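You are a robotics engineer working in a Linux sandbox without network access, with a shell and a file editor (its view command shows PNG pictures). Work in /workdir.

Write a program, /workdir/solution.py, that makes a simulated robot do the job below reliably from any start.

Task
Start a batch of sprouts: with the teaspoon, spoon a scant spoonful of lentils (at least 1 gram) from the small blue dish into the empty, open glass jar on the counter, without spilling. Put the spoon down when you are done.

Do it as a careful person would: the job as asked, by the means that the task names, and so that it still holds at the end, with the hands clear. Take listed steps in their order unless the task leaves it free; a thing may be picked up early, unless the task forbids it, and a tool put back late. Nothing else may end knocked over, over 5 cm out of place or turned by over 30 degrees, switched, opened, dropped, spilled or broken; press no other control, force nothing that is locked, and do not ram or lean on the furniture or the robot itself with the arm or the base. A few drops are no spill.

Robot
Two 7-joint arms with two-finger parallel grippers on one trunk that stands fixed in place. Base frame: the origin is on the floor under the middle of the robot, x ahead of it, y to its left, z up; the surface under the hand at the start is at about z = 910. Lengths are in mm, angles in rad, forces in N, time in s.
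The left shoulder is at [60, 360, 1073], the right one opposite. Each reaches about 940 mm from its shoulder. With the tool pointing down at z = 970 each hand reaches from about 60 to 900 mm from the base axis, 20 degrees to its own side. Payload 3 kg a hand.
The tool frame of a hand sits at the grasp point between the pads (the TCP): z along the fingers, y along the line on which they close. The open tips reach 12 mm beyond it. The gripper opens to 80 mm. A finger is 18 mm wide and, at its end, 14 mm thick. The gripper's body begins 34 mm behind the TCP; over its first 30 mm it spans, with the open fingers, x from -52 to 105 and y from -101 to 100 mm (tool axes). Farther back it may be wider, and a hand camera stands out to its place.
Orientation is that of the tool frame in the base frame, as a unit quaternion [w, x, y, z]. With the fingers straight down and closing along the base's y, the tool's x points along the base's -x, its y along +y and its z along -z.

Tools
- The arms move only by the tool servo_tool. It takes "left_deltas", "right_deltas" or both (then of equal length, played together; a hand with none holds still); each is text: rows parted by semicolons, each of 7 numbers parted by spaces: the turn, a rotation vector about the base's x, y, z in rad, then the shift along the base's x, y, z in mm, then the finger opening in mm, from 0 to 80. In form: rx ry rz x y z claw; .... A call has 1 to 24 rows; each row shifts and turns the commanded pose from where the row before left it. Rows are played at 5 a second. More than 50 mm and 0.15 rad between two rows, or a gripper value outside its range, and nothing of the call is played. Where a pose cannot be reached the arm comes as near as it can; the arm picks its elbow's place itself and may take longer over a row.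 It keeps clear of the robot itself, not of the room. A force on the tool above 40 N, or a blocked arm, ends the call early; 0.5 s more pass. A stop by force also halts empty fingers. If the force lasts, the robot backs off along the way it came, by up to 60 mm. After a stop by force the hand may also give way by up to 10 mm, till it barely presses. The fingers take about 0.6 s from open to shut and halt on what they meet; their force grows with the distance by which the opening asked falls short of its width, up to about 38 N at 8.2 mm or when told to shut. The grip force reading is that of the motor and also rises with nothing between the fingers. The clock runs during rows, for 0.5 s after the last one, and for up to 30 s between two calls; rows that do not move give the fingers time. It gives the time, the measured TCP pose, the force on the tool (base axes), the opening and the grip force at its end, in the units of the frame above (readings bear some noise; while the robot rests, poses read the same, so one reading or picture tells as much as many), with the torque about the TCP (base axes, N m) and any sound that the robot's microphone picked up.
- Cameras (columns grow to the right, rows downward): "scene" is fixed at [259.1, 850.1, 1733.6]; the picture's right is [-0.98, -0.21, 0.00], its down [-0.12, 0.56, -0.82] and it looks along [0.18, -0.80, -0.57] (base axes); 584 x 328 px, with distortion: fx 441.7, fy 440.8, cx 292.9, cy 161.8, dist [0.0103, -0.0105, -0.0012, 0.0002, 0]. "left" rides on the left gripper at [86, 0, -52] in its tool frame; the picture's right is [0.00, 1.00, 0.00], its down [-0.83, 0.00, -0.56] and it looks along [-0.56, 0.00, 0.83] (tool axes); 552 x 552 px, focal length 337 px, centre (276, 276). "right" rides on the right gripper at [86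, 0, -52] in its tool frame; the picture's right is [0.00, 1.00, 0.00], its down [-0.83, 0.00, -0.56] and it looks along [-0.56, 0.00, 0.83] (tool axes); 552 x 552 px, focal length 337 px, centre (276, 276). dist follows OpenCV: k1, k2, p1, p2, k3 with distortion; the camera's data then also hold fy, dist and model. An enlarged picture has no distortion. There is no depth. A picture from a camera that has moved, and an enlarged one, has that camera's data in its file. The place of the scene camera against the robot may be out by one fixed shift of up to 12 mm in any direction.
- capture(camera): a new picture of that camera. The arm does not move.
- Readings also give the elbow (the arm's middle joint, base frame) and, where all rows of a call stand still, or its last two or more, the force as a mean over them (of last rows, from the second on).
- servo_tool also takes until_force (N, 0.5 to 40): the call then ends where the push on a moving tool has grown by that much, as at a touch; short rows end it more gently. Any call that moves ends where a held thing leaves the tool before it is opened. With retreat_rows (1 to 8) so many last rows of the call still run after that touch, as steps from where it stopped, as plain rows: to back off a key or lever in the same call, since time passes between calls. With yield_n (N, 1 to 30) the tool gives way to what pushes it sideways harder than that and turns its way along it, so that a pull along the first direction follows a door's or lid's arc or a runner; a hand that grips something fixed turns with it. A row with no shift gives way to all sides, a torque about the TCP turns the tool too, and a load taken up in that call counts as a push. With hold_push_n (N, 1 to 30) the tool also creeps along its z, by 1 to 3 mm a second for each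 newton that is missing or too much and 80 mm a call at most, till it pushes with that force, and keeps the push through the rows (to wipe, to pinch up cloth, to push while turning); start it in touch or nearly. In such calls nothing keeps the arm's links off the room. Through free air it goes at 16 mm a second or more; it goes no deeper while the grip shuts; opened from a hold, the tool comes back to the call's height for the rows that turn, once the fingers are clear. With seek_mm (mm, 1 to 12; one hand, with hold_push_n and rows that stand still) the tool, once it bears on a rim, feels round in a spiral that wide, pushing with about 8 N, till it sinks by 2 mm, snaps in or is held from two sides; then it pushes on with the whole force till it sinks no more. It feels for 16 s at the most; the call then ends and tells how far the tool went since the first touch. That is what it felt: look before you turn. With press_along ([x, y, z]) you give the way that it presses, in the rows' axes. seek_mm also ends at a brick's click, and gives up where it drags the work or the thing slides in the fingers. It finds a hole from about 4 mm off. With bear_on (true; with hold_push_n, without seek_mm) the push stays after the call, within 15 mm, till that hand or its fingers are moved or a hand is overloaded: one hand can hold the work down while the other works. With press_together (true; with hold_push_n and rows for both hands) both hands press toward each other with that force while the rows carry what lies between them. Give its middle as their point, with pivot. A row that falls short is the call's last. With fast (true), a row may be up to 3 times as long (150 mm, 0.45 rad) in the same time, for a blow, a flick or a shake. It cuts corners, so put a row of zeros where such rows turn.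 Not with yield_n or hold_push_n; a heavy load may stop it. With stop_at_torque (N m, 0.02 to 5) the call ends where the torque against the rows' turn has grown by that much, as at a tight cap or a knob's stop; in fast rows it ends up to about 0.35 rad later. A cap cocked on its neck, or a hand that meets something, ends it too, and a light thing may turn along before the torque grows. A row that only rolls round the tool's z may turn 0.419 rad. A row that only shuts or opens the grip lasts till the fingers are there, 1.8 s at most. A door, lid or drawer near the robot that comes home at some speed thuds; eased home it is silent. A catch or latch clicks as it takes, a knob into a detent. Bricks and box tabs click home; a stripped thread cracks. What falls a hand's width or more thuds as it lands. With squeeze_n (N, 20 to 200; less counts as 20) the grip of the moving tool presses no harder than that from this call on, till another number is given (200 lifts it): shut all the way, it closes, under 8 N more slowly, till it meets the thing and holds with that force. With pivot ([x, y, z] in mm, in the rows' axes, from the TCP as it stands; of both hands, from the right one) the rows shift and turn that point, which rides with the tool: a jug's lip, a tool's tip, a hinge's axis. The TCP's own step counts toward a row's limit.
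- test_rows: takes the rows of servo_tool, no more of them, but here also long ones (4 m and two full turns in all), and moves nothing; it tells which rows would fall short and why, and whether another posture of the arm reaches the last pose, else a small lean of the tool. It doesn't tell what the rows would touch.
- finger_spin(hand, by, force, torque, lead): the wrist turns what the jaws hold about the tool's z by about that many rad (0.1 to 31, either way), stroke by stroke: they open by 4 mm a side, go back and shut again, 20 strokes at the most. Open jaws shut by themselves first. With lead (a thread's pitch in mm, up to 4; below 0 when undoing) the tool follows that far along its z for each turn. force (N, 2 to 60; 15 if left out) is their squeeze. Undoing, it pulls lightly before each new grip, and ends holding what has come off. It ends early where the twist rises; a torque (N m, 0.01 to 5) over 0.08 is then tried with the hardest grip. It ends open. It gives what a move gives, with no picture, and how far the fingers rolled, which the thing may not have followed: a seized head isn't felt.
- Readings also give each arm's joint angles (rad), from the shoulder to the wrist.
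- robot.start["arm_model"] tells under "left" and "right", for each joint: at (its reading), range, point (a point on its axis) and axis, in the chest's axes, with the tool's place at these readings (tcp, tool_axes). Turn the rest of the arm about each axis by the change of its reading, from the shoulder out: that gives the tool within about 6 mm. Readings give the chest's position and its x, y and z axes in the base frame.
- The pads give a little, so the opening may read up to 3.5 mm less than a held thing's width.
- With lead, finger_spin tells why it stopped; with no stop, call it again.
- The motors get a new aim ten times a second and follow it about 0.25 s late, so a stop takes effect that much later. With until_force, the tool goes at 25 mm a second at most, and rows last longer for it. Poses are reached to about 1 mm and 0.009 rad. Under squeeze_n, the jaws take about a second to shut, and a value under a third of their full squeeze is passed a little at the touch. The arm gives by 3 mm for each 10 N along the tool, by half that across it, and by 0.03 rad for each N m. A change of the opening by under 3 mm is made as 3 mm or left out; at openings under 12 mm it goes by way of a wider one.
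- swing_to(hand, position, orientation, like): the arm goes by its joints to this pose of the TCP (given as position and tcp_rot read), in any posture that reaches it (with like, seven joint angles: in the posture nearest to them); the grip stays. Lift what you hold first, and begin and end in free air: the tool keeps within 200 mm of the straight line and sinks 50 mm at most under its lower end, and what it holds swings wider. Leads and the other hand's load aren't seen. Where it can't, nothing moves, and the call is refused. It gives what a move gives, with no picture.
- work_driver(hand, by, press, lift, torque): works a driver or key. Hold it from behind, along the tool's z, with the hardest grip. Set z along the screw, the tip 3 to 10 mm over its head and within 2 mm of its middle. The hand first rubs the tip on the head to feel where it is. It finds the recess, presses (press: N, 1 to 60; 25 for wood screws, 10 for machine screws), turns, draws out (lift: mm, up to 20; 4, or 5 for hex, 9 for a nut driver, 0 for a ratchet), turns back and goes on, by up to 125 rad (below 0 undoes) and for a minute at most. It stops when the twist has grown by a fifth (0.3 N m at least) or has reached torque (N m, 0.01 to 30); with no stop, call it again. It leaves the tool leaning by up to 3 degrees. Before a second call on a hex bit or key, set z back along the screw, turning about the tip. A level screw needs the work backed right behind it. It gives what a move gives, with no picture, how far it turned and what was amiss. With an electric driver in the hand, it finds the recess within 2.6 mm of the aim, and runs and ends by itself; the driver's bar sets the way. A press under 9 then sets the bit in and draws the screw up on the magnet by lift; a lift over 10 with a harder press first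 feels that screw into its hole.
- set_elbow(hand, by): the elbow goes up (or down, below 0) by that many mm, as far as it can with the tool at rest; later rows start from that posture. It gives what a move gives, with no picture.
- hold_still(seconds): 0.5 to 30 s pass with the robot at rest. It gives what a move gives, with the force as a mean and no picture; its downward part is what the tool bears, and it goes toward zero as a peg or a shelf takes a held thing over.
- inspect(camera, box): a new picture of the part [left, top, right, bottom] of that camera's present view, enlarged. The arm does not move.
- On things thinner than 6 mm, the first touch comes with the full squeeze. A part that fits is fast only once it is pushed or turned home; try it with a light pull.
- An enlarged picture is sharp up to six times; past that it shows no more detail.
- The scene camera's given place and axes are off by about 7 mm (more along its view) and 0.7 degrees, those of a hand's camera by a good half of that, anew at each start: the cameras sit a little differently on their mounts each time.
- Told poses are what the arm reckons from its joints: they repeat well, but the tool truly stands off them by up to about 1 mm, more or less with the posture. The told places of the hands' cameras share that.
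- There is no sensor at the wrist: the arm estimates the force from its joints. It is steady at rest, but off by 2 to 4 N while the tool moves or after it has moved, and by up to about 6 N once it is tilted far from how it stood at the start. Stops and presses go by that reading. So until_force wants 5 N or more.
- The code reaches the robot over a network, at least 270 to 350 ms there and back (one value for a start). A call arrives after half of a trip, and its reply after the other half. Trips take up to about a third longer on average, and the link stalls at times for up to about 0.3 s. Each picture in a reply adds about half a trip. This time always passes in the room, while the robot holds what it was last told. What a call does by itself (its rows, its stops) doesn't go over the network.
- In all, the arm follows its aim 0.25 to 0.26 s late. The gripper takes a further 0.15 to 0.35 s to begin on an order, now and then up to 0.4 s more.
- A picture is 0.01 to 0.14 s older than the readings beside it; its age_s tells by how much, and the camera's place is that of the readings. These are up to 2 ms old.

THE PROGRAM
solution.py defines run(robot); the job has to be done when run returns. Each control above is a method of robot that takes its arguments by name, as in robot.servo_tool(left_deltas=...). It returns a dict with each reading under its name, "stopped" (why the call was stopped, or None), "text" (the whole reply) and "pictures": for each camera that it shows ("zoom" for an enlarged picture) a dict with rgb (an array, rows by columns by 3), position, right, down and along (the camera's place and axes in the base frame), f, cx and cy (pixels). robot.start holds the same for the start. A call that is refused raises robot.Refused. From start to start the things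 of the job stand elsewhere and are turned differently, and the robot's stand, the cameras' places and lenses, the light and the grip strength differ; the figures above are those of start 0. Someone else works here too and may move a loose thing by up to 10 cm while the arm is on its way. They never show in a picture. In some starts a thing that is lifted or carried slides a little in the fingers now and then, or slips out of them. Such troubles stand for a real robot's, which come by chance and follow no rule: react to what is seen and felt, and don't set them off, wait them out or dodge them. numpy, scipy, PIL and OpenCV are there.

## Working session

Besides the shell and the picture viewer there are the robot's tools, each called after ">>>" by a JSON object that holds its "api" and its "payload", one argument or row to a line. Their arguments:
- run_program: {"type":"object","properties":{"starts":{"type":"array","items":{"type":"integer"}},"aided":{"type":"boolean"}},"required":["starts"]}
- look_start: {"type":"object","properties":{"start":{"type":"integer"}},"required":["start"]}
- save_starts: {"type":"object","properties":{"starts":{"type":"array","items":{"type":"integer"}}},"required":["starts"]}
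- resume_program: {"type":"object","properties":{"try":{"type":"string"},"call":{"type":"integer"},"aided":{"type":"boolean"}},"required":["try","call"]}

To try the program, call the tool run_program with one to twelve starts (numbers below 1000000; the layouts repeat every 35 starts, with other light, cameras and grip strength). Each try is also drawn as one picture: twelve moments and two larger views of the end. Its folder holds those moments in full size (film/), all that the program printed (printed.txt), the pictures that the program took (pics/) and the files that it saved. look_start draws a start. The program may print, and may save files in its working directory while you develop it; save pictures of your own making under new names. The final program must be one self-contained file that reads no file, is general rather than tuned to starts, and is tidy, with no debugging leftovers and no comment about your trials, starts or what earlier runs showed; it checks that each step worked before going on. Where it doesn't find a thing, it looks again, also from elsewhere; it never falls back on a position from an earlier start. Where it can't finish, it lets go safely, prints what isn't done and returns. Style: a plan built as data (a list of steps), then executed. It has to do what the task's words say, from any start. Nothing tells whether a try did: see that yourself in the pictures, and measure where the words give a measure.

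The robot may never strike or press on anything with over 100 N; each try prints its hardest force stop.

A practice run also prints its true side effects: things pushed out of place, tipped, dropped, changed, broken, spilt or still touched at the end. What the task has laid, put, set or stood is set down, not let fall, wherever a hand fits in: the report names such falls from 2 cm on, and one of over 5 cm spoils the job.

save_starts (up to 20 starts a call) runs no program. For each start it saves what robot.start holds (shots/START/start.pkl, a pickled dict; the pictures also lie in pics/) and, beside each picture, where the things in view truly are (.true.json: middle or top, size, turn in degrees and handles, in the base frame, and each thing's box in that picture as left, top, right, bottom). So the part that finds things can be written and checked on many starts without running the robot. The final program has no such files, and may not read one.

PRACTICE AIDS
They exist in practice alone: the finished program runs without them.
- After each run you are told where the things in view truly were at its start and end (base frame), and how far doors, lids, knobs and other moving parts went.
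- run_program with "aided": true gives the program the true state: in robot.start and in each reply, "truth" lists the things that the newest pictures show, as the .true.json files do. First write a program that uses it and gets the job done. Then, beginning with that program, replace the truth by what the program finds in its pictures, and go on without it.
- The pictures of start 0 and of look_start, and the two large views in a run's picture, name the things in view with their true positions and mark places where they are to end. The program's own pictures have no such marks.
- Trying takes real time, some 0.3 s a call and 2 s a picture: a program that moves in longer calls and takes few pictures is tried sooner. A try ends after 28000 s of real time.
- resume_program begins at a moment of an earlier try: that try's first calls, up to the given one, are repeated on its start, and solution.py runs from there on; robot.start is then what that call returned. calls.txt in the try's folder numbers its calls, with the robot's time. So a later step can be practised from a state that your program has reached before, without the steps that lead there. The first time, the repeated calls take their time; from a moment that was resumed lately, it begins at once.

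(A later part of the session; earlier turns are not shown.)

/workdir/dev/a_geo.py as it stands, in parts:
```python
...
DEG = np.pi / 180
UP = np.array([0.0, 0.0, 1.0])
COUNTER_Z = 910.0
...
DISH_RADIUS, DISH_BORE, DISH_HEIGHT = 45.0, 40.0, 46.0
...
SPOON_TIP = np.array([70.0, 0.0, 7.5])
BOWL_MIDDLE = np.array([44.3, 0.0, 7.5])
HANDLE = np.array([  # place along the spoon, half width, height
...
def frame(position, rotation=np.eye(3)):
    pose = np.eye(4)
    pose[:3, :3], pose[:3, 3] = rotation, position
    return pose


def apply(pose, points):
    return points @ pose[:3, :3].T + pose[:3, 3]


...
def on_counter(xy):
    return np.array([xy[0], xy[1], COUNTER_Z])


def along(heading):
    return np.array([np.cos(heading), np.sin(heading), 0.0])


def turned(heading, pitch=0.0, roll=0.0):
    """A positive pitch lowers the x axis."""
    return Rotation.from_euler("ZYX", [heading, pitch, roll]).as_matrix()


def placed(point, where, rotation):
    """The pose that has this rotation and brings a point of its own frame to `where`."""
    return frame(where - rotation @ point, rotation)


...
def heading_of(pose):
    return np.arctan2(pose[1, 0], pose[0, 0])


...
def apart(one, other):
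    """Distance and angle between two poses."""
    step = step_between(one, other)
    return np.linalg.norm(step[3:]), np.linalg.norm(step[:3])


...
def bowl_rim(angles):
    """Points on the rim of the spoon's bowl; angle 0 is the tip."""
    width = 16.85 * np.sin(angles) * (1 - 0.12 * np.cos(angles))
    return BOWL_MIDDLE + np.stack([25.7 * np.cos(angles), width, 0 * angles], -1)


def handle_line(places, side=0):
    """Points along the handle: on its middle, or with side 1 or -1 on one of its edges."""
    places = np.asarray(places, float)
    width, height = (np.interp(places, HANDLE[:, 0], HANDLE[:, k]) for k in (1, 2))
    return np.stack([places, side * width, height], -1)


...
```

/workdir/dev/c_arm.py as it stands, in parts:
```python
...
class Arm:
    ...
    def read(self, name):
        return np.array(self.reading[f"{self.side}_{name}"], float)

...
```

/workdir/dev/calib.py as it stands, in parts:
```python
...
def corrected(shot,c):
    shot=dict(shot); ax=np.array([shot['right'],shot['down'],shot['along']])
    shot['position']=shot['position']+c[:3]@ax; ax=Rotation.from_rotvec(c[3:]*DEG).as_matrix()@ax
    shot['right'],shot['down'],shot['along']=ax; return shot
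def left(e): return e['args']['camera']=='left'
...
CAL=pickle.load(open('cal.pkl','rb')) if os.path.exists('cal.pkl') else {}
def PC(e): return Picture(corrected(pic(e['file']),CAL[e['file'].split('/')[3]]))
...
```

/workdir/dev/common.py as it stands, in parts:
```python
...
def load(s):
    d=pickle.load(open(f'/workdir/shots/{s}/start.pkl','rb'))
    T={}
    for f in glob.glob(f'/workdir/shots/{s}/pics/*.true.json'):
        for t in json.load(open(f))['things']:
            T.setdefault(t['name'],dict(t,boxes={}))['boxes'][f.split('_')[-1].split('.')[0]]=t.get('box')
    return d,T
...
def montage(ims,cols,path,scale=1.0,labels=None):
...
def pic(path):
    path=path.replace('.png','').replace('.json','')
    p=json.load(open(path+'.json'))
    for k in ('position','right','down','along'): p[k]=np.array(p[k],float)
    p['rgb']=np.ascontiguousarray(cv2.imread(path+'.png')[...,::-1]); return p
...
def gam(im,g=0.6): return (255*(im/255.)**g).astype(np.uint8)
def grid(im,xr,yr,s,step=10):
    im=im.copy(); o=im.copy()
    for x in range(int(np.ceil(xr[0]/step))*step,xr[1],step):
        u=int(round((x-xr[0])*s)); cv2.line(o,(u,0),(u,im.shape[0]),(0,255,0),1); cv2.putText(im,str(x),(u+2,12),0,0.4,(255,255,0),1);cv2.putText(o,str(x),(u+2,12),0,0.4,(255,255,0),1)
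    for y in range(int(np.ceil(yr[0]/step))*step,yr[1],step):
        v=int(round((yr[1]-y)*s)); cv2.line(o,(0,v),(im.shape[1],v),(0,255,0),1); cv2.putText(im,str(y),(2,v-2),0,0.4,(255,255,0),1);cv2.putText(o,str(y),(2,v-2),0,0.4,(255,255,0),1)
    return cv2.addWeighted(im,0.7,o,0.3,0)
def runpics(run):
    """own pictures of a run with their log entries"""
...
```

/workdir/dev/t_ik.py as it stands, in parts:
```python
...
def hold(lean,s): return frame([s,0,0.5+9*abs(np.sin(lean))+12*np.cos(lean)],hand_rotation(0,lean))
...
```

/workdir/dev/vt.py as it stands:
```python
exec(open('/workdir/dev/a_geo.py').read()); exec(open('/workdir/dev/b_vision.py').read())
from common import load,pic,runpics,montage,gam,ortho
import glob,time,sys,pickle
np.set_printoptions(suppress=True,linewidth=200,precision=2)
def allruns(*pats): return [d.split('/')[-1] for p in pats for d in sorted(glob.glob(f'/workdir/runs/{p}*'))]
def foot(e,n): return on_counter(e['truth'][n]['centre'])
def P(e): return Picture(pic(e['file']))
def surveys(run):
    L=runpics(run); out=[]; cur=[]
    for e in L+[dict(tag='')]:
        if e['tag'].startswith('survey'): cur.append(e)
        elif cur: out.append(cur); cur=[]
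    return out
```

View /tmp/m1.png

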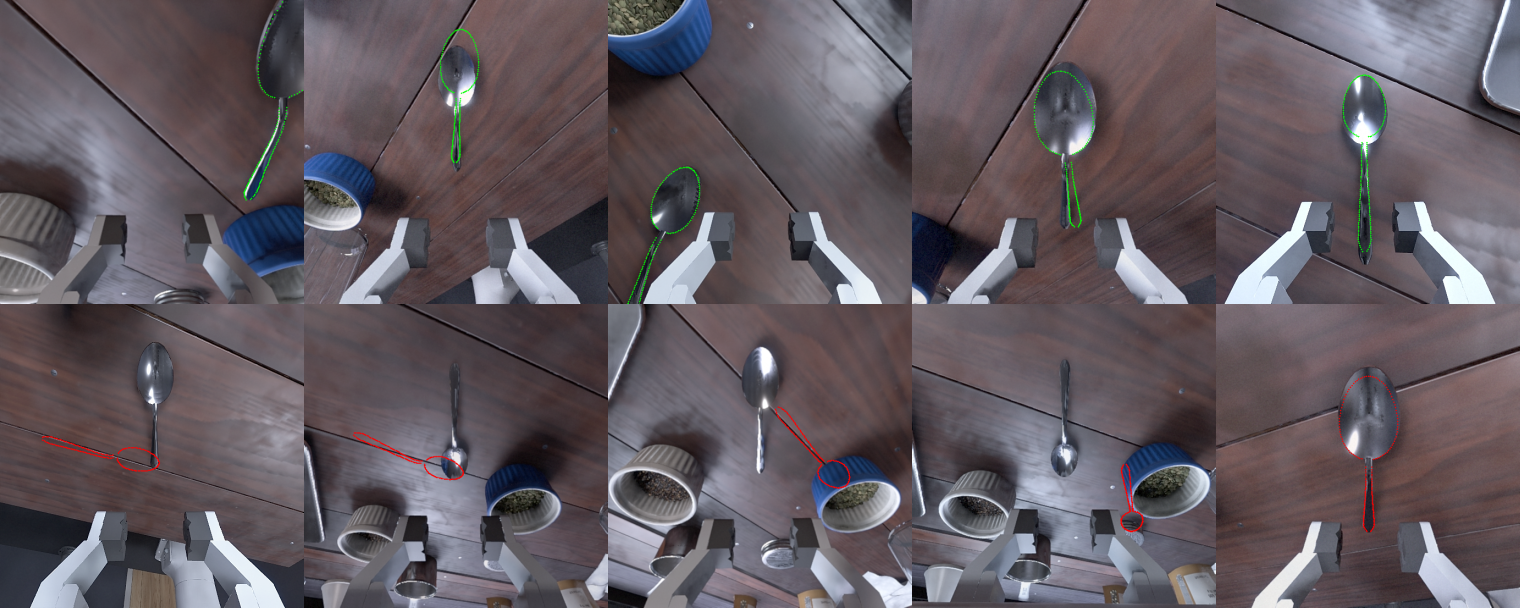

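```bash
cd /workdir/dev; cat > b_vision.py <<'EOF'
# -------------------------------------------------------------------------------------- vision
# Things are found by their outlines. An outline has parts, and each part is a row of short
# strokes in space that should fall on edges in a picture.

def strokes(points):
    return np.stack([points[:-1], points[1:]], 1)


def circle(radius, height, count=90):
    return np.array([along(angle) * radius + UP * height for angle in np.linspace(0, 2 * np.pi, count + 1)])


def rings(radii, height):
    return np.vstack([strokes(circle(radius, height)) for radius in radii])


def handle_edges(start, end, margin=0.0):
    places = np.linspace(start, end, 19)
    return np.array([strokes(handle_line(places, side) + [0, side * margin, 0]) for side in (1, -1)])


RAMEKIN_OUTLINE = np.array([rings((DISH_BORE, DISH_RADIUS), DISH_HEIGHT)])
BLUE_RIM_OUTLINE = np.array([rings((42.8, 45.2), DISH_HEIGHT)])
JAR_OUTLINE = np.array([rings(radius + np.array([-1.2, 0, 1.2]), height)   # from the mouth down to the foot
                        for radius, height in [(31, 171), (34, 158), (30, 145), (47, 122), (45, 4)]])
BOWL_OUTLINE = strokes(bowl_rim(np.linspace(-170, 170, 91) * DEG)).reshape(5, 18, 2, 3)
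HANDLE_OUTLINE = np.vstack([handle_edges(-25, 17), handle_edges(-70, -25)])
SPOON_OUTLINE = np.vstack([BOWL_OUTLINE, HANDLE_OUTLINE])
# Around a spoon that lies free, there are no such edges.
BOWL_HALO = BOWL_MIDDLE + (BOWL_OUTLINE - BOWL_MIDDLE) * [1.35, 1.5, 1]
HANDLE_HALO = np.vstack([handle_edges(-70, 0, 10), handle_edges(-125, -82)])
BOWL_INSIDE = np.vstack([BOWL_MIDDLE + (bowl_rim(np.arange(0, 360, 6) * DEG) - BOWL_MIDDLE) * np.sqrt(share)
                         for share in np.arange(0.02, 0.9, 0.04)])

CELL = 1.25   # mm for each cell of a plan view


def jointly(scores, axis=0):
    """A mean that one high score cannot carry alone."""
    return np.exp(np.log(np.maximum(scores, 0) + 0.1).mean(axis)) - 0.1


def pooled(scores):
    """Score maps of several pictures together, allowing for cameras that are a few mm out."""
    if len(scores) == 1:
        return scores[0]
    reach = cv2.getStructuringElement(cv2.MORPH_ELLIPSE, (11, 11))
    return cv2.blur(jointly([cv2.dilate(score, reach) for score in scores]), (5, 5))


def edge_field(rgb, blur):
    """The direction across edges as a complex number at twice its angle, and their strength over the grain."""
    smooth = cv2.GaussianBlur(np.log(rgb.astype(np.float32) + 25), (0, 0), blur)
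    slope = cv2.Scharr(smooth, cv2.CV_32F, 1, 0) + 1j * cv2.Scharr(smooth, cv2.CV_32F, 0, 1)
    field = (slope ** 2).sum(-1)
    strength = np.sqrt(np.abs(field)) + 1e-3
    seen = strength[rgb.any(-1)]
    return field / strength ** 2, strength / (np.median(seen) if seen.size else 1.0)


class Picture:
    """A picture with its camera."""

    def __init__(self, shot, camera_shift=0.0):
        self.rgb = np.ascontiguousarray(shot["rgb"], np.uint8)
        self.place = np.array(shot["position"], float) + camera_shift
        self.axes = np.array([shot["right"], shot["down"], shot["along"]], float)
        self.focal = shot["f"]
        self.centre = np.array([shot["cx"], shot["cy"]]) - 0.5
        direction, strength = edge_field(self.rgb, 1.0)
        edges = direction * strength / (strength + 4)
        self.edges = np.dstack([edges.real, edges.imag]).astype(np.float32)
        red, green, blue = cv2.split(np.log(cv2.GaussianBlur(self.rgb.astype(np.float32), (0, 0), 1.0) + 15))
        self.brightness = (red + green + blue) / 3
        self.blueness = blue - red - np.median(blue - red)
        self.greenness = green - blue - np.median(green - blue)

    def project(self, points):
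        local = (points - self.place) @ self.axes.T
        return self.centre + self.focal * local[..., :2] / np.maximum(local[..., 2:], 1.0)

    def sample(self, image, points):
        """Values of an image where points fall on it; 0 outside."""
        pixels = self.project(points).astype(np.float32).reshape(len(points), -1, 2)
        return cv2.remap(image, pixels, None, cv2.INTER_LINEAR).reshape(points.shape[:-1] + image.shape[2:])

    def agreement(self, outline, blur=0.0):
        """How well each part of an outline lies on edges: about 0 by chance, 1 at best."""
        edges = cv2.GaussianBlur(self.edges, (0, 0), blur) if blur else self.edges
        run = np.diff(self.project(outline), axis=-2)[..., 0, :] @ [1, 1j] + 1e-9
        return -(self.sample(edges, outline.mean(-2)) @ [1, 1j] * run.conj() / run).real.mean(-1)

    def fit(self, outline, guess, spans, pivot=np.zeros(3)):
        """The pose near a guess at which an outline fits best, and its score.

        The spans limit the change along its x, y and z (mm), and of heading and pitch (degrees) about the pivot.
        """
        random = np.random.default_rng(0)
        changes = random.uniform(-1, 1, (4000, 5))
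        changes[0] = 0
        for blur, spread in ((4, 0.15), (3, 0.1), (2, 0.06), (1.2, 0.04), (0, 0.025), (0, 0.012), (0, 0.006), (0, 0)):
            values = changes * spans
            turns = guess[:3, :3] @ Rotation.from_euler("ZY", values[:, 3:] * DEG).as_matrix()
            places = apply(guess, pivot + values[:, :3]) - turns @ pivot
            posed = outline.reshape(-1, 3) @ turns.transpose(0, 2, 1) + places[:, None]
            scores = jointly(self.agreement(posed.reshape(-1, *outline.shape), blur), -1)
            best = np.argsort(-scores)[:40]
            children = np.repeat(changes[best], 15, 0)
            changes = np.clip(np.vstack([changes[best], random.normal(children, spread)]), -1, 1)
        return frame(places[best[0]], turns[best[0]]), scores[best[0]]


class Area:
    """A rectangle of the counter, in cells, in which outlines are sought."""

    def __init__(self, middle, reach):
        sizes = [fft.next_fast_len(int(2 * (half + 100) / CELL)) for half in np.broadcast_to(reach, 2)]
        spans = [(np.arange(size) - size // 2) * CELL for size in sizes]
        shifts = np.stack(np.meshgrid(*spans, [0.0]), -1)[:, :, 0]
        self.points = on_counter(middle) + shifts
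        self.inside = (np.abs(shifts[..., :2]) <= reach).all(-1)

    def spectra(self, pictures, height):
        """Fourier transforms of the edges in plan views of what is at this height."""
        fields = []
        for picture in pictures:
            pixels_per_cell = CELL * picture.focal / max(picture.place[2] - COUNTER_Z - height, 50)
            smooth = cv2.GaussianBlur(picture.rgb, (0, 0), 0.4 * pixels_per_cell)
            plan = picture.sample(smooth, self.points + UP * height)
            direction, strength = edge_field(plan, 0.6)
            seen = cv2.erode(plan.any(-1).astype(np.uint8), np.ones((7, 7)))
            fields.append(direction * seen * strength ** 2 / (strength ** 2 + 9))
        return fft.fft2(np.array(fields, np.complex64))

    def match(self, spectra, outline, *halos):
        """For each plan view, how much better an outline fits at each cell than its halo."""
        stencil = np.zeros(self.inside.shape, np.complex64)
        for shape, sign in zip((outline, *halos), (1, -1)):
            ends = shape.reshape(-1, 2, 3)[..., :2]
            run = (ends[:, 1] - ends[:, 0]) @ [1, 1j]
            columns, rows = np.round(ends.mean(1) / CELL).astype(int).T
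            np.add.at(stencil, (rows, columns), -sign * run / run.conj() / len(run))
        return fft.ifft2(spectra * fft.fft2(stencil).conj()).real * self.inside

    def match_vessel(self, pictures, outline):
        return pooled(jointly([self.match(self.spectra(pictures, part[0, 0, 2]), part) for part in outline]))

    def peaks(self, scores, count, distance):
        """The best cells that are this far apart."""
        scores = scores.copy()
        for _ in range(count):
            cell = np.unravel_index(scores.argmax(), scores.shape)
            yield cell
            scores[np.linalg.norm(self.points - self.points[cell], axis=-1) < distance] = -1


def find_ramekins(pictures, area):
    """The foot of the blue dish (or None), and the feet of other vessels of about its size."""
    scores = area.match_vessel(pictures, RAMEKIN_OUTLINE)
    dish, others = None, []
    for cell in area.peaks(scores, 4, 70):
        foot = area.points[cell]
        if dish is None and scores[cell] > 0.3 and holds_lentils(pictures, foot):
            dish = foot
        elif scores[cell] > 0.38:
            others.append(foot)
    return dish, others


def holds_lentils(pictures, foot):
    """Whether the vessel here is blue outside and has something green in it."""
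    wall = foot + np.array([circle(radius, height) for radius in range(40, 50) for height in (25, DISH_HEIGHT)])
    inside = foot + np.array([circle(radius, 18) for radius in range(10, 36, 5)])
    blue = max(np.percentile(picture.sample(picture.blueness, wall), 93) for picture in pictures)
    green = max(np.percentile(picture.sample(picture.greenness, inside), 80) for picture in pictures)
    return blue > 0.3 and green > 0.15


def find_jar(pictures, area):
    scores = area.match_vessel(pictures, JAR_OUTLINE)
    cell = next(area.peaks(scores, 1, 0))
    return area.points[cell] if scores[cell] > 0.19 else None


def spoon_likeness(picture, spoon):
    """High for a spoon's outline with a glinting bowl and plain counter around it."""
    def fits(outline):
        return picture.agreement(apply(spoon, outline))

    def busy(points):
        return np.linalg.norm(picture.sample(picture.edges, apply(spoon, points)), axis=-1).mean()

    around = picture.sample(picture.brightness, apply(spoon, np.vstack([BOWL_HALO, HANDLE_HALO[:2]])))
    return jointly([jointly(fits(BOWL_OUTLINE)), fits(HANDLE_OUTLINE).mean() - fits(HANDLE_HALO).mean(),
                    busy(BOWL_INSIDE) - busy(BOWL_HALO)]) - 0.25 * around.std()


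def spoon_candidates(pictures, area):
    """Likenesses and poses of what may be the spoon, the likeliest first."""
    spectra = area.spectra(pictures, 7)
    best = headings = np.zeros(area.inside.shape)
    for heading in np.arange(0, 360, 4) * DEG:
        turn = turned(heading).T
        scores = pooled(jointly([area.match(spectra, BOWL_OUTLINE @ turn, BOWL_HALO @ turn),
                                 area.match(spectra, HANDLE_OUTLINE @ turn, HANDLE_HALO @ turn)]))
        best, headings = np.maximum(scores, best), np.where(scores > best, heading, headings)
    candidates = []
    for cell in area.peaks(best, 8, 30):
        guess = frame(area.points[cell], turned(headings[cell]))
        likeness = [spoon_likeness(picture, picture.fit(SPOON_OUTLINE, guess, (12, 10, 0, 7, 0))[0])
                    for picture in pictures]
        candidates.append((np.mean(sorted(likeness)[-2:]), guess))
    return sorted(candidates, key=lambda candidate: -candidate[0])


def lentil_share(picture, points):
    """The share of these points at which the picture shows lentils."""
    return np.mean(picture.sample(picture.greenness, points) > 0.15)


EOF
cat > t7.py <<'EOF'
from calib import *
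from multiprocessing import Pool
def one(e):
    cv2.setNumThreads(0); rng=np.random.default_rng(len(e['file'])+int(e['reading']['clock']))
    p=P(e); T=frame(foot(e,'teaspoon'),turned(e['truth']['teaspoon']['yaw']*DEG)); t=time.time()
    g=T@frame([*rng.uniform(-9,9,2),0],turned(rng.uniform(-5,5)*DEG))
    S,sc=p.fit(SPOON_OUTLINE,g,(22,18,10,9,0)); t=time.time()-t
    S2,sc2=p.fit(SPOON_OUTLINE,T,(9,9,10,2,0))
    d=np.full(3,np.nan)
    if left(e): d=(np.linalg.inv(T)@PC(e).fit(SPOON_OUTLINE,T,(5,5,6,2,0))[0])[:3,3]
    return e,S,sc,sc2,spoon_likeness(p,S),apart(S,S2)[0],d,t
if __name__=='__main__':
    with Pool(2) as p: R=p.map(one,[e for run in allruns('016','017') for e in runpics(run) if e['tag'].endswith(('grasp','lay'))],1)
    R.sort(key=lambda r:r[4]); print(len(R),np.mean([r[7] for r in R]))
    for k,n in ((2,'score'),(4,'like'),(5,'apart')): print(n,np.percentile([r[k] for r in R],[0,2,5,10,50,90,95,100]))
    print('worse',[round(r[3]-r[2],2) for r in R if r[3]-r[2]>0.02])
    print(np.nanmedian([r[6] for r in R],0),np.nanstd([r[6] for r in R],0))
    ims=[]
    for r in R[:5]+sorted(R,key=lambda r:-r[5])[:5]:
        p=P(r[0]); im=gam(p.rgb,0.7)
        for uv in p.project(apply(r[1],SPOON_OUTLINE[:,::2,0].reshape(-1,3))): cv2.circle(im,tuple(int(round(x)) for x in uv),1,(0,255,0),-1)
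        ims.append(im[0:480,126:426])
    montage(ims,10,'/tmp/m1.png',0.6)
EOF
export OMP_NUM_THREADS=1; time python3 t7.py
```

```text
94 0.4368423248859162
score [0.31 0.33 0.44 0.47 0.54 0.64 0.65 0.71]
like [-0.24 -0.13  0.18  0.32  0.38  0.42  0.43  0.5 ]
apart [0.01 0.03 0.03 0.04 0.16 0.65 0.99 3.01]
worse []
[-0.24 -0.31  3.54] [0.82 1.2  1.63]
real	1m2.488s
user	1m54.136s
sys	0m6.656s
```

View /tmp/m1.png

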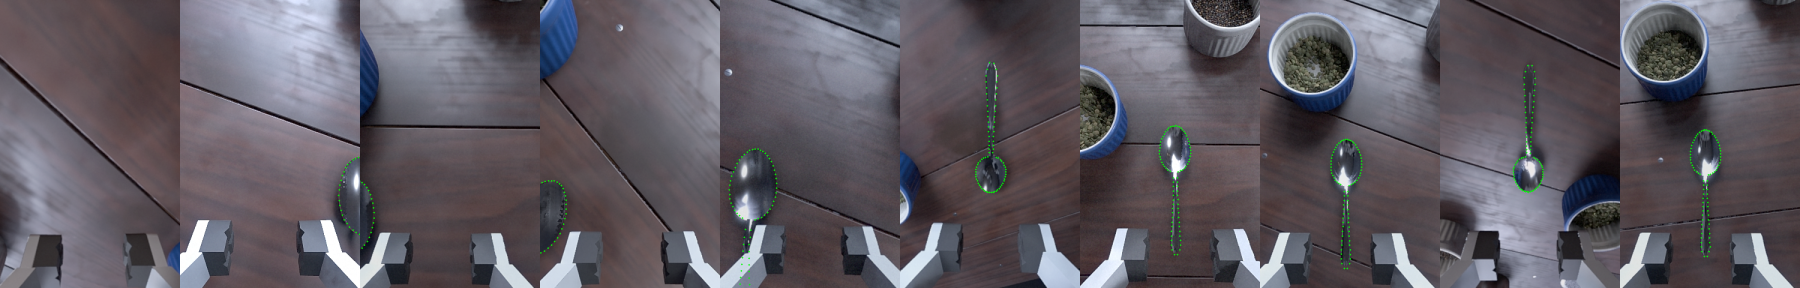

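```bash
cd /workdir/dev
cat > t8.py <<'EOF'
from calib import *
from multiprocessing import Pool
def hand(e): r=e['reading']; return frame(r['left_position'],Rotation.from_quat(np.roll(r['left_tcp_rot'],-1)).as_matrix())
def one(run):
    cv2.setNumThreads(0); L=runpics(run)
    i=[k for k,e in enumerate(L) if e['tag'].startswith('scoop')][0]-1
    o=run[9:].ljust(3); T=frame(foot(L[i],'teaspoon'),turned(L[i]['truth']['teaspoon']['yaw']*DEG)); zs=[]
    for e in L[i-2:i+1]:
        S,sc=P(e).fit(SPOON_OUTLINE[:7],T,(12,12,14,4,0)); zs.append(S[2,3]-910)
    o+=f' zsp {np.array(zs).round(1)} {sc:.2f}'
    im=[(P(e),S)]
    dt=hand(e)[:3,:3].T@(apply(S,BOWL_MIDDLE)-apply(T,BOWL_MIDDLE)); D=[];J=[]
    for e in L[i+1:i+5]:
        F,sc=P(e).fit(BLUE_RIM_OUTLINE,frame(foot(e,'lentil dish')),(12,12,14,0,0)); d=F[:3,3]-foot(e,'lentil dish')-hand(e)[:3,:3]@dt; D.append([*d,sc])
    o+=f' dish z {np.array(D)[:,2].round(1)}'
    for e in [e for e in L if e['tag'].startswith('pour')][:2]:
        p=Picture(pic(e['file']),-hand(e)[:3,:3]@dt)
        F,sc=p.fit(JAR_OUTLINE[:4],frame(foot(e,'mason jar')),(14,14,5,0,0)); d=F[:3,3]-foot(e,'mason jar'); o+=f' jar {d.round(1)} {sc:.2f}'
    return o,im,zs,D
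with Pool(2) as p: R=p.map(one,allruns('017'),1)
ims=[]
for o,im,zs,D in R:
    print(o)
    for p,S in im:
        a=cv2.resize(gam(p.rgb,0.7)[90:400,206:346],None,fx=2,fy=2,interpolation=cv2.INTER_CUBIC)
        for uv in p.project(apply(S,SPOON_OUTLINE[:,::2,0].reshape(-1,3))): cv2.circle(a,tuple(int(round(x)) for x in (uv-[206,90])*2+0.5),1,(0,255,0),-1)
        ims.append(a)
print(np.mean([r[2] for r in R],0)); D=np.array([r[3] for r in R]); print(D.mean(0),D.std(0),D.min(0)[:,3],sep='\n')
montage(ims[:6],6,'/tmp/m1.png')
EOF
export OMP_NUM_THREADS=1; time python3 t8.py
```

```text
1   zsp [13.7 11.8 10.4] 0.74 dish z [-2.6 -7.1 -5.8 -5.2] jar [-1.   2.  -2.4] 0.34 jar [0.7 0.8 0.6] 0.26
10  zsp [-0.1 -2.  -3.4] 0.62 dish z [-4.8 -2.2 -7.3 -4. ] jar [-0.8  1.7 -2.3] 0.33 jar [-0.5  0.5 -2.7] 0.23
12  zsp [ 2.4 -0.9 -0.8] 0.70 dish z [-6.1 -2.2 -9.3 -5.7]
16  zsp [ 2.4  0.6 -2.1] 0.70 dish z [-5.  -1.7 -8.5 -4.6] jar [-0.6  1.  -2.8] 0.33 jar [0.4 1.1 1. ] 0.26
19  zsp [ 1.5 -0.9 -1.9] 0.69 dish z [-3.3 -2.  -8.3 -6.7] jar [ 0.5 -0.3 -3.4] 0.32 jar [ 2.9  1.4 -2.2] 0.28
22  zsp [4.5 1.7 1.7] 0.67 dish z [-3.6 -2.9 -8.8 -3.7] jar [-0.3  3.3 -4.6] 0.36 jar [ 0.7  2.9 -1.5] 0.28
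25  zsp [12.6 10.4  8.9] 0.64 dish z [-6.5 -2.1 -7.7 -4.5] jar [ 2.1  0.9 -1.6] 0.37 jar [ 1.8  0.4 -2.3] 0.28
28  zsp [10.5  6.5  6.9] 0.65 dish z [-5.5 -5.3 -7.5 -6.6] jar [-1.   2.1 -3.1] 0.33 jar [ 0.4  1.4 -2.1] 0.26
3   zsp [6.8 4.4 2.6] 0.73 dish z [-2.3 -2.3 -7.  -2.4] jar [-0.5  0.3 -3.6] 0.37 jar [ 0.9 -0.1 -1.8] 0.27
30  zsp [12.9 10.  10.1] 0.64 dish z [-6.1 -5.3 -6.  -3.6] jar [-2.6  1.6 -4.1] 0.33 jar [ 0.2  1.7 -5. ] 0.26
31  zsp [9.7 7.7 6.8] 0.69 dish z [-7.7 -3.4 -8.2 -5.3] jar [-1.2  0.1 -3.2] 0.38 jar [ 0.   1.4 -4.5] 0.28
6   zsp [5.6 4.8 4.6] 0.71 dish z [-4.  -3.8 -8.4 -3.8] jar [ 0.1  3.1 -5. ] 0.38 jar [ 1.6  2.7 -3.2] 0.28
[6.88 4.51 3.66]
[[-0.53  0.14 -4.79  0.58]
 [-1.67 -1.74 -3.36  0.62]
 [ 3.36  3.51 -7.73  0.61]
 [ 0.21  0.43 -4.68  0.67]]
[[0.59 1.03 1.58 0.03]
 [0.86 0.96 1.63 0.02]
 [1.19 1.01 1.04 0.02]
 [0.69 0.81 1.21 0.02]]
[0.53 0.59 0.56 0.63]
real	1m2.577s
user	1m36.521s
sys	0m16.336s
```

View /tmp/m1.png

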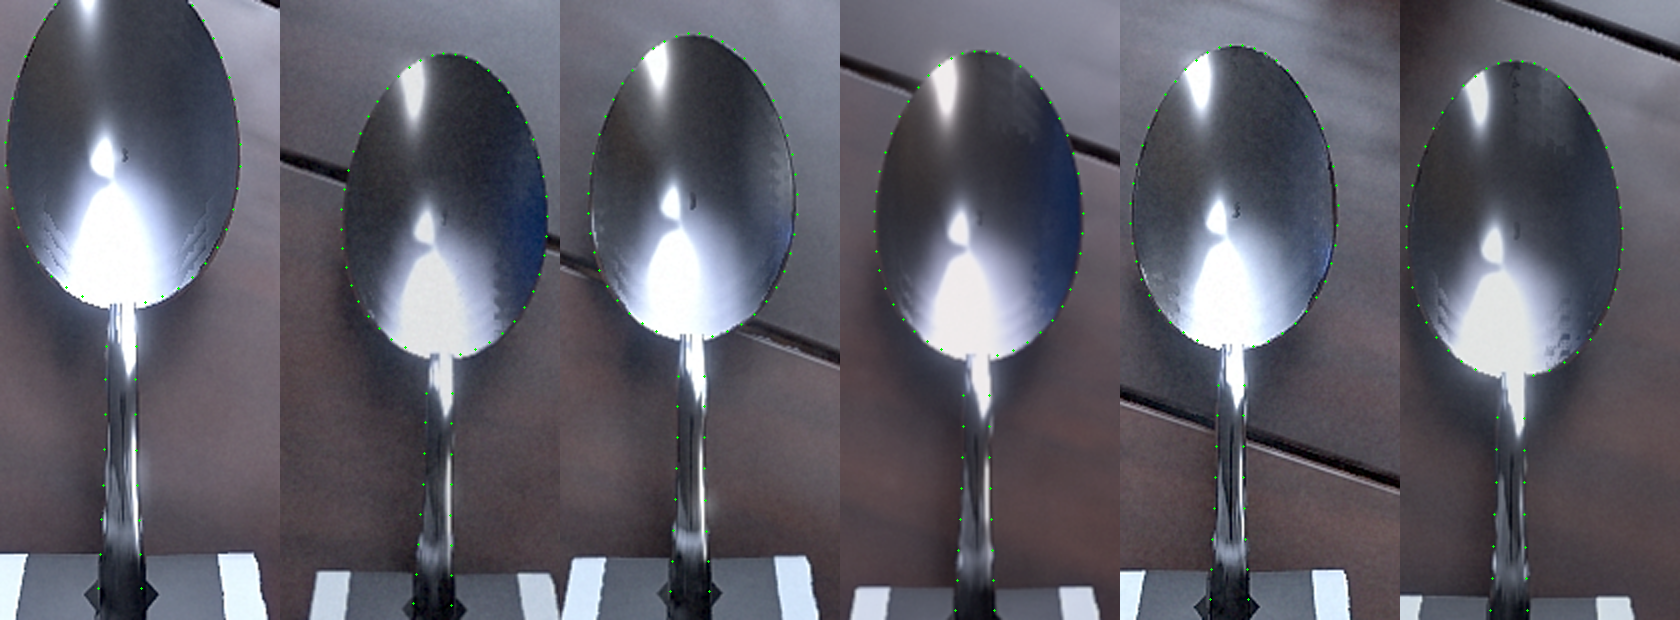

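```bash
cd /workdir/dev; sed -i 's/16.85 \* np.sin/17.25 * np.sin/; s/25.7 \* np.cos/26.3 * np.cos/; s/BOWL_MIDDLE = np.array(\[44.3/BOWL_MIDDLE = np.array([44.0/' a_geo.py; sed -i 's/(42.8, 45.2)/(42.3, 44.7)/' b_vision.py
cat >> vt.py <<'EOF'
def hand(e): r=e['reading']; return frame(r['left_position'],Rotation.from_quat(np.roll(r['left_tcp_rot'],-1)).as_matrix())
def true_spoon(e):
    t=e['truth']['teaspoon']; c=np.array(t['centre']); h=np.array(t['handles'][0]); sg=1 if h[2]-c[2]>2 else -1
    return placed(np.array([0,0,7.]),c,turned(t['yaw']*DEG,sg*t['tilt']*DEG))
EOF
cat > t9.py <<'EOF'
from vt import *
from multiprocessing import Pool
def one(run):
    cv2.setNumThreads(0); out=[]
    for e in runpics(run):
        if not e['tag'].endswith('look_at_spoon'): continue
        H=hand(e); T=true_spoon(e)
        if e['tag'].startswith('take'):
            S,sc=P(e).fit(SPOON_OUTLINE[:7],T,(12,12,14,4,0))
            T=frame(foot(e,'teaspoon'),turned(heading_of(S)))
            shift=H[:3,:3].T@(apply(T,BOWL_MIDDLE)-apply(S,BOWL_MIDDLE)); hold=np.linalg.inv(T)@H; continue
        p=Picture(pic(e['file']),H[:3,:3]@shift)
        S,sc=p.fit(SPOON_OUTLINE[:7],H@np.linalg.inv(hold),(15,1.5,3,2,22),handle_line(hold[0,3]+5)); hold=np.linalg.inv(S)@H
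        d=apply(np.linalg.inv(T)@S,BOWL_MIDDLE)-BOWL_MIDDLE
        out.append((e,p.rgb,p.greenness,sc,d,abs(np.arcsin(S[2,0]))/DEG-e['truth']['teaspoon']['tilt'],lentil_share(p,apply(S,BOWL_INSIDE)),np.arcsin(hold[2,0])/DEG-40))
    return out
with Pool(2) as p: RR=p.map(one,allruns('017'),1)
R=[r for o in RR for r in o if r[0]['truth']['teaspoon']['tilt']<44]
X=np.array([[r[3],*r[4],r[5],r[7]] for r in R]); print(len(X),'score dx dy dz dpitch inhand\n',np.percentile(X,[0,5,25,50,75,95,100],0))
for o in RR: print(o[0][0]['file'].split('/')[3][9:],' '.join(f'{r[6]:.2f}'[1:] for r in o))
ims=[]
for o in RR:
    r=[r for r in o if r[0]['tag'].startswith('scoop')][-1]
    ims.append(np.vstack([gam(r[1],.8)[70:310,206:346],cv2.applyColorMap(np.clip(r[2]*400+60,0,255).astype(np.uint8),cv2.COLORMAP_JET)[70:310,206:346,::-1]]))
montage(ims,12,'/tmp/m1.png')
EOF
export OMP_NUM_THREADS=1; time python3 t9.py
```

```text
82 score dx dy dz dpitch inhand
 [[  0.18 -44.27  -5.12  -4.64 -33.57 -77.12]
 [  0.24 -32.1   -3.05  -2.9  -27.28 -56.74]
 [  0.44 -11.92  -1.07  -1.39  -1.17 -34.39]
 [  0.53  -1.37   0.1    0.18   2.57  -4.76]
 [  0.59  -0.04   0.62  32.91  24.53  -2.75]
 [  0.64   0.72   1.48  48.77  55.11  -0.46]
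 [  0.7    1.26   2.09  58.95  78.62   9.97]]
1 .00 .00 .64 .70 .67 .64 .00 .00
10 .20 .16 .49 .38 .29 .28 .00 .00
12 .00 .00 .62 .70
16 .13 .23 .37 .40 .36 .26 .00 .00 .00
19 .12 .25 .59 .61 .39 .54 .00 .00
22 .14 .31 .44 .36 .00 .19 .00 .00
25 .00 .00 .57 .63 .64 .60 .00 .00
28 .00 .00 .57 .67 .64 .62 .03 .00
3 .00 .00 .60 .54 .51 .49 .00 .00
30 .01 .00 .63 .68 .64 .63 .00 .00
31 .10 .00 .60 .66 .63 .62 .00 .00
6 .10 .28 .50 .30 .33 .24 .00 .00
real	0m24.330s
user	0m41.952s
sys	0m2.687s
```

View /tmp/m1.png

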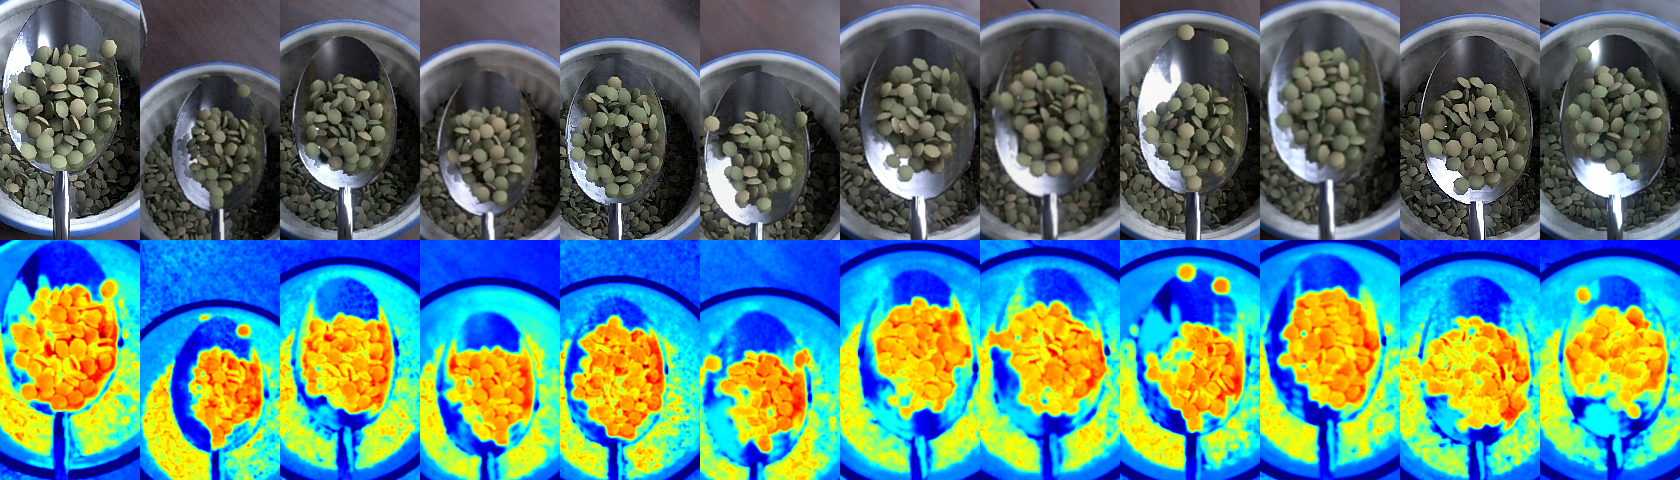

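```bash
cd /workdir/dev; cat > t10.py <<'EOF'
from vt import *
import vt
from multiprocessing import Pool
def cases(run):
    out=[]
    for e in runpics(run):
        if not e['tag'].endswith('look_at_spoon'): continue
        H=hand(e); T=true_spoon(e)
        if e['tag'].startswith('take'):
            S,sc=P(e).fit(SPOON_OUTLINE[:7],T,(12,12,14,4,0)); T=frame(foot(e,'teaspoon'),turned(heading_of(S)))
            shift=H[:3,:3].T@(apply(T,BOWL_MIDDLE)-apply(S,BOWL_MIDDLE)); hold=np.linalg.inv(T)@H; continue
        if abs((H@np.linalg.inv(hold))[2,0])>0.8: continue
        p=Picture(pic(e['file']),H[:3,:3]@shift); S,sc=p.fit(SPOON_OUTLINE[:7],T,(2.5,2.5,2.5,1.5,1),BOWL_MIDDLE)
        out.append((e,H[:3,:3]@shift,S,sc))
    return out
def field(rgb,bp,k):
    L=np.log(rgb.astype(np.float32)+25); sm=cv2.GaussianBlur(L,(0,0),1.0)
    if bp: sm=sm-cv2.GaussianBlur(L,(0,0),bp)
    sl=cv2.Scharr(sm,cv2.CV_32F,1,0)+1j*cv2.Scharr(sm,cv2.CV_32F,0,1); f=(sl**2).sum(-1); s=np.sqrt(np.abs(f))+1e-3; d=f/s**2; s=s/np.median(s)
    if k==0: w=s/(s+4)
    else: w=s/(4+cv2.GaussianBlur(s,(0,0),k)); w=w**2/(1+w**2)*1.5
    e=d*w; return np.dstack([e.real,e.imag]).astype(np.float32)
V=[(0,0),(3,0),(0,4),(3,4)]
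def one(c):
    cv2.setNumThreads(0); e,sh,S,_=c; rng=np.random.default_rng(int(e['reading']['clock']*10)); p=Picture(pic(e['file']),sh); pv=handle_line(-25); o=[]
    g=S@placed(pv,pv+[rng.uniform(-2,8),0,0],turned(0,rng.uniform(-12,5)*DEG))
    for v in V:
        p.edges=field(p.rgb,*v); F,sc=p.fit(SPOON_OUTLINE[:7],g,(15,1.5,3,2,22),pv)
        ref=jointly(p.agreement(apply(S,SPOON_OUTLINE[:7])))
        o.append((np.linalg.norm(apply(F,SPOON_TIP)-apply(S,SPOON_TIP)),sc,ref))
    return o
with Pool(2) as p:
    C=sum(p.map(cases,allruns('017'),1),[]); X=np.array(p.map(one,C,1))
print(len(C),np.percentile([c[3] for c in C],[0,5,50]))
for k,v in enumerate(V):
    bad=X[:,k,0]>4; print(v,'bad',bad.sum(),'of which better than ref',(X[bad,k,1]>X[bad,k,2]).sum(),'ref',np.percentile(X[:,k,2],[0,5,50]),'bad scores',X[bad,k,1][:8],'err',np.percentile(X[~bad,k,0],[50,90]))
EOF
export OMP_NUM_THREADS=1; time python3 t10.py
```

```text
82 [0.4  0.5  0.58]
(0, 0) bad 11 of which better than ref 1 ref [0.4  0.5  0.58] bad scores [0.48 0.45 0.49 0.42 0.54 0.47 0.49 0.5 ] err [0.22 1.81]
(3, 0) bad 3 of which better than ref 3 ref [0.33 0.44 0.52] bad scores [0.59 0.53 0.55] err [0.39 1.98]
(0, 4) bad 1 of which better than ref 1 ref [0.42 0.51 0.64] bad scores [0.56] err [0.28 1.65]
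(3, 4) bad 1 of which better than ref 1 ref [0.3  0.44 0.57] bad scores [0.55] err [0.42 1.74]
real	1m32.268s
user	2m49.512s
sys	0m7.271s
```

```bash
cd /workdir/dev; python3 - <<'EOF'
v=open('b_vision.py').read()
v=v.replace('''        edges = direction * strength / (strength + 4)
''','''        contrast = strength / (cv2.GaussianBlur(strength, (0, 0), 4) + 4)
        edges = 1.5 * direction * contrast ** 2 / (contrast ** 2 + 1)
        self.unrest = strength / (strength + 4)
''').replace("np.linalg.norm(picture.sample(picture.edges, apply(spoon, points)), axis=-1).mean()","picture.sample(picture.unrest, apply(spoon, points)).mean()").replace('def busy','def unrest').replace('busy(','unrest(')
open('b_vision.py','w').write(v)
from common import *
ims=[]
for s,c in ((0,'left'),(5,'right'),(9,'left')):
    d,T=load(s); a=d['pictures'][c]['rgb'][370:530,380:540]
    ims.append(grid(cv2.resize(gam(a,.7),None,fx=3.5,fy=3.5,interpolation=cv2.INTER_CUBIC),(380,540),(-530,-370),3.5,20))
montage(ims,3,'/tmp/m1.png')
EOF
```

```text
(no output)
```

View /tmp/m1.png

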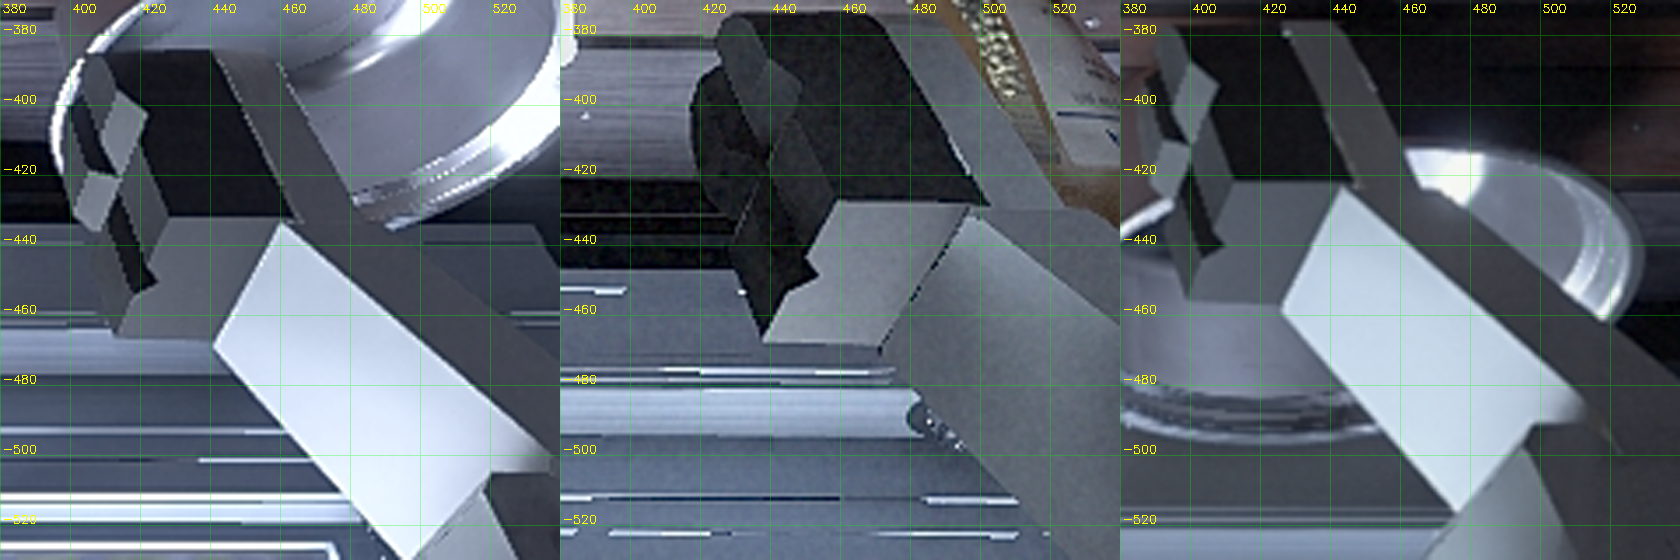

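```bash
cd /workdir/dev; cat > t11.py <<'EOF'
from calib import *
from multiprocessing import Pool
CAM=np.array([86,0,-52.]); 
def toolpic(shot,H):
    s=dict(shot); I=np.linalg.inv(H); s['position']=apply(I,np.array(shot['position']))
    for k in('right','down','along'): s[k]=I[:3,:3]@np.array(shot[k])
    p=Picture(s); p.rgb=p.brightness=p.blueness=p.greenness=p.unrest=None; return p
def H_of(r,c): return frame(r[c+'_position'],Rotation.from_quat(np.roll(r[c+'_tcp_rot'],-1)).as_matrix())
PS=[]
for s in range(40):
    d,_=load(s)
    for c in('left','right'): PS.append((toolpic(d['pictures'][c],H_of(d,c)),d[c+'_opening'],(s,c)))
for run in allruns('017'):
    L=runpics(run)
    for e in L[:3]+[e for e in L if e['tag']=='take_spoon/grasp'][:1]: PS.append((toolpic(pic(e['file']),hand(e)),e['reading']['left_opening'],run))
print(np.mean([p.place for p,_,_ in PS],0),np.std([p.place for p,_,_ in PS],0),np.std([p.focal for p,_,_ in PS]))
px=[(442,386,9),(466,433,9),(460,388,9),(484,435,9),(428,432,9),(460,434,9),(441,469,-9),(530,496,10),(492,524.5,-10),(416,466,-9),(412,385,9)]
p=PS[0][0]; V=[]
for u,v,x in px:
    r=np.array([(u-.5-p.centre[0])/p.focal,(v-.5-p.centre[1])/p.focal,1])@p.axes; V.append(p.place+r*(x-p.place[0])/r[0]-[0,40,0])
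V=np.array(V); V[:,1]+=14-V[2,1]
E=[(0,1),(2,3),(4,5),(5,6),(5,7),(6,8),(9,6),(10,2)]
def outline(V,op):
    o=np.array([strokes(np.linspace(V[a],V[b],11)) for a,b in E])+[0,op/2,0]; return np.vstack([o,o*[1,-1,1]])
def f(a):
    cv2.setNumThreads(0); i,V=a; F,sc=PS[i][0].fit(outline(V,PS[i][1]),np.eye(4),(13,11,13,0,0)); return np.r_[F[:3,3],sc]
for it in range(4):
    with Pool(2) as pl: X=np.array(pl.map(f,[(i,V) for i in range(len(PS))]))
    print(it,X[:80].mean(0),X[:80].std(0),np.percentile(X[:,3],[0,5,50]))
    if it==3: break
    def tot(V): return np.mean([p.agreement(outline(V,op)+x[:3],0).mean() for (p,op,_),x in list(zip(PS,X))[40::2]])
    b=tot(V)
    for st in (0.5,0.25,0.12):
        for k in range(len(V)):
            for ax in (1,2):
                for sg in (1,-1):
                    for rep in range(4):
                        W=V.copy(); W[k,ax]+=sg*st; t=tot(W)
                        if t>b: b,V=t,W
                        else: break
print(V.round(1).tolist()); pickle.dump((V,X),open('/tmp/fing.pkl','wb'))
for k,run in enumerate(allruns('017')):
    x=X[80+4*k:84+4*k]; s=int(run.split('start')[1]); print(run[9:],'start',X[2*s],'surv',x[:3,:3].mean(0),x[:3,:3].std(0),'op30',x[3,:3]-x[:3,:3].mean(0),'dishcal',-CAL[run][:3]@PS[0][0].axes)
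EOF
export OMP_NUM_THREADS=1; time python3 t11.py
```

```text
[ 86.66   0.05 -52.76] [0.85 0.85 1.03] 0.0
0 [0.12 0.35 0.97 0.34] [3.55 2.29 4.21 0.04] [0.26 0.28 0.35]
1 [0.05 0.35 0.94 0.66] [3.51 2.29 4.21 0.11] [0.34 0.46 0.7 ]
2 [0.08 0.35 0.93 0.66] [3.5  2.29 4.21 0.11] [0.34 0.47 0.7 ]
3 [0.08 0.35 0.93 0.67] [3.51 2.29 4.21 0.11] [0.34 0.47 0.7 ]
[[9.0, 9.2, 5.5], [9.0, 9.3, -4.3], [9.0, 13.9, 8.1], [9.0, 14.2, -7.4], [9.0, 0.1, -6.9], [9.0, 8.0, -7.3], [-9.0, 8.0, -7.2], [10.0, 15.8, -20.9], [-10.0, 14.7, -19.4], [-9.0, 1.0, -6.7], [9.0, 1.1, 7.8]]
1 start [ 9.5  -2.71 -1.64  0.81] surv [ 8.36 -2.59 -1.5 ] [0.52 0.31 0.34] op30 [ 0.55  0.09 -0.5 ] dishcal [ 7.36 -3.27 -4.23]
10 start [-5.13  0.28  4.72  0.46] surv [-5.09  2.09  4.73] [1.2  0.84 0.05] op30 [1.7  1.46 0.58] dishcal [-5.91  2.94  1.87]
12 start [-3.24 -0.8   5.66  0.71] surv [-0.81 -0.89  6.05] [1.27 0.87 0.75] op30 [ 1.67 -1.47  0.75] dishcal [ 1.79 -3.04  0.31]
16 start [-5.05 -0.17  3.22  0.76] surv [-4.56 -0.8   3.13] [0.42 0.87 0.45] op30 [ 0.31 -0.99  0.71] dishcal [-4.16 -1.09  1.35]
19 start [-5.98 -4.94  5.57  0.75] surv [-4.52 -3.82  5.66] [1.25 0.55 0.5 ] op30 [ 2.06 -0.23  0.81] dishcal [-2.49 -3.06  0.91]
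22 start [-3.47 -3.48  0.62  0.8 ] surv [-3.   -4.74  0.66] [0.07 0.89 0.18] op30 [-0.41 -1.02 -0.31] dishcal [-3.21 -5.2  -1.29]
25 start [ 1.95  3.43 -5.49  0.77] surv [ 2.9   2.19 -4.82] [0.1  0.91 0.47] op30 [ 0.29 -0.65  0.37] dishcal [ 3.34  0.99 -6.68]
28 start [ 0.35 -1.19 -1.66  0.74] surv [ 0.99  0.23 -1.68] [0.75 0.56 0.16] op30 [1.19 0.83 0.04] dishcal [ 1.23  0.08 -4.53]
3 start [-1.66 -0.29 -0.63  0.83] surv [-1.63  1.38 -0.41] [0.7  0.63 0.23] op30 [ 1.06  0.45 -0.26] dishcal [-1.36  1.86 -2.14]
30 start [ 4.31 -1.6  -2.66  0.51] surv [ 3.81 -0.98 -2.83] [0.44 0.49 0.19] op30 [1.04 1.28 0.19] dishcal [ 3.77 -0.34 -5.54]
31 start [-1.69  0.83 -4.13  0.66] surv [-1.86  2.49 -4.31] [1.04 0.92 0.39] op30 [ 1.32  1.63 -0.46] dishcal [-0.09  4.67 -5.47]
6 start [-0.19  2.98 -0.43  0.77] surv [ 0.38  1.27 -0.39] [0.33 1.01 0.26] op30 [-0.36 -1.27 -0.04] dishcal [-0.23  0.13 -2.25]
real	2m3.046s
user	3m34.079s
sys	0m12.557s
```

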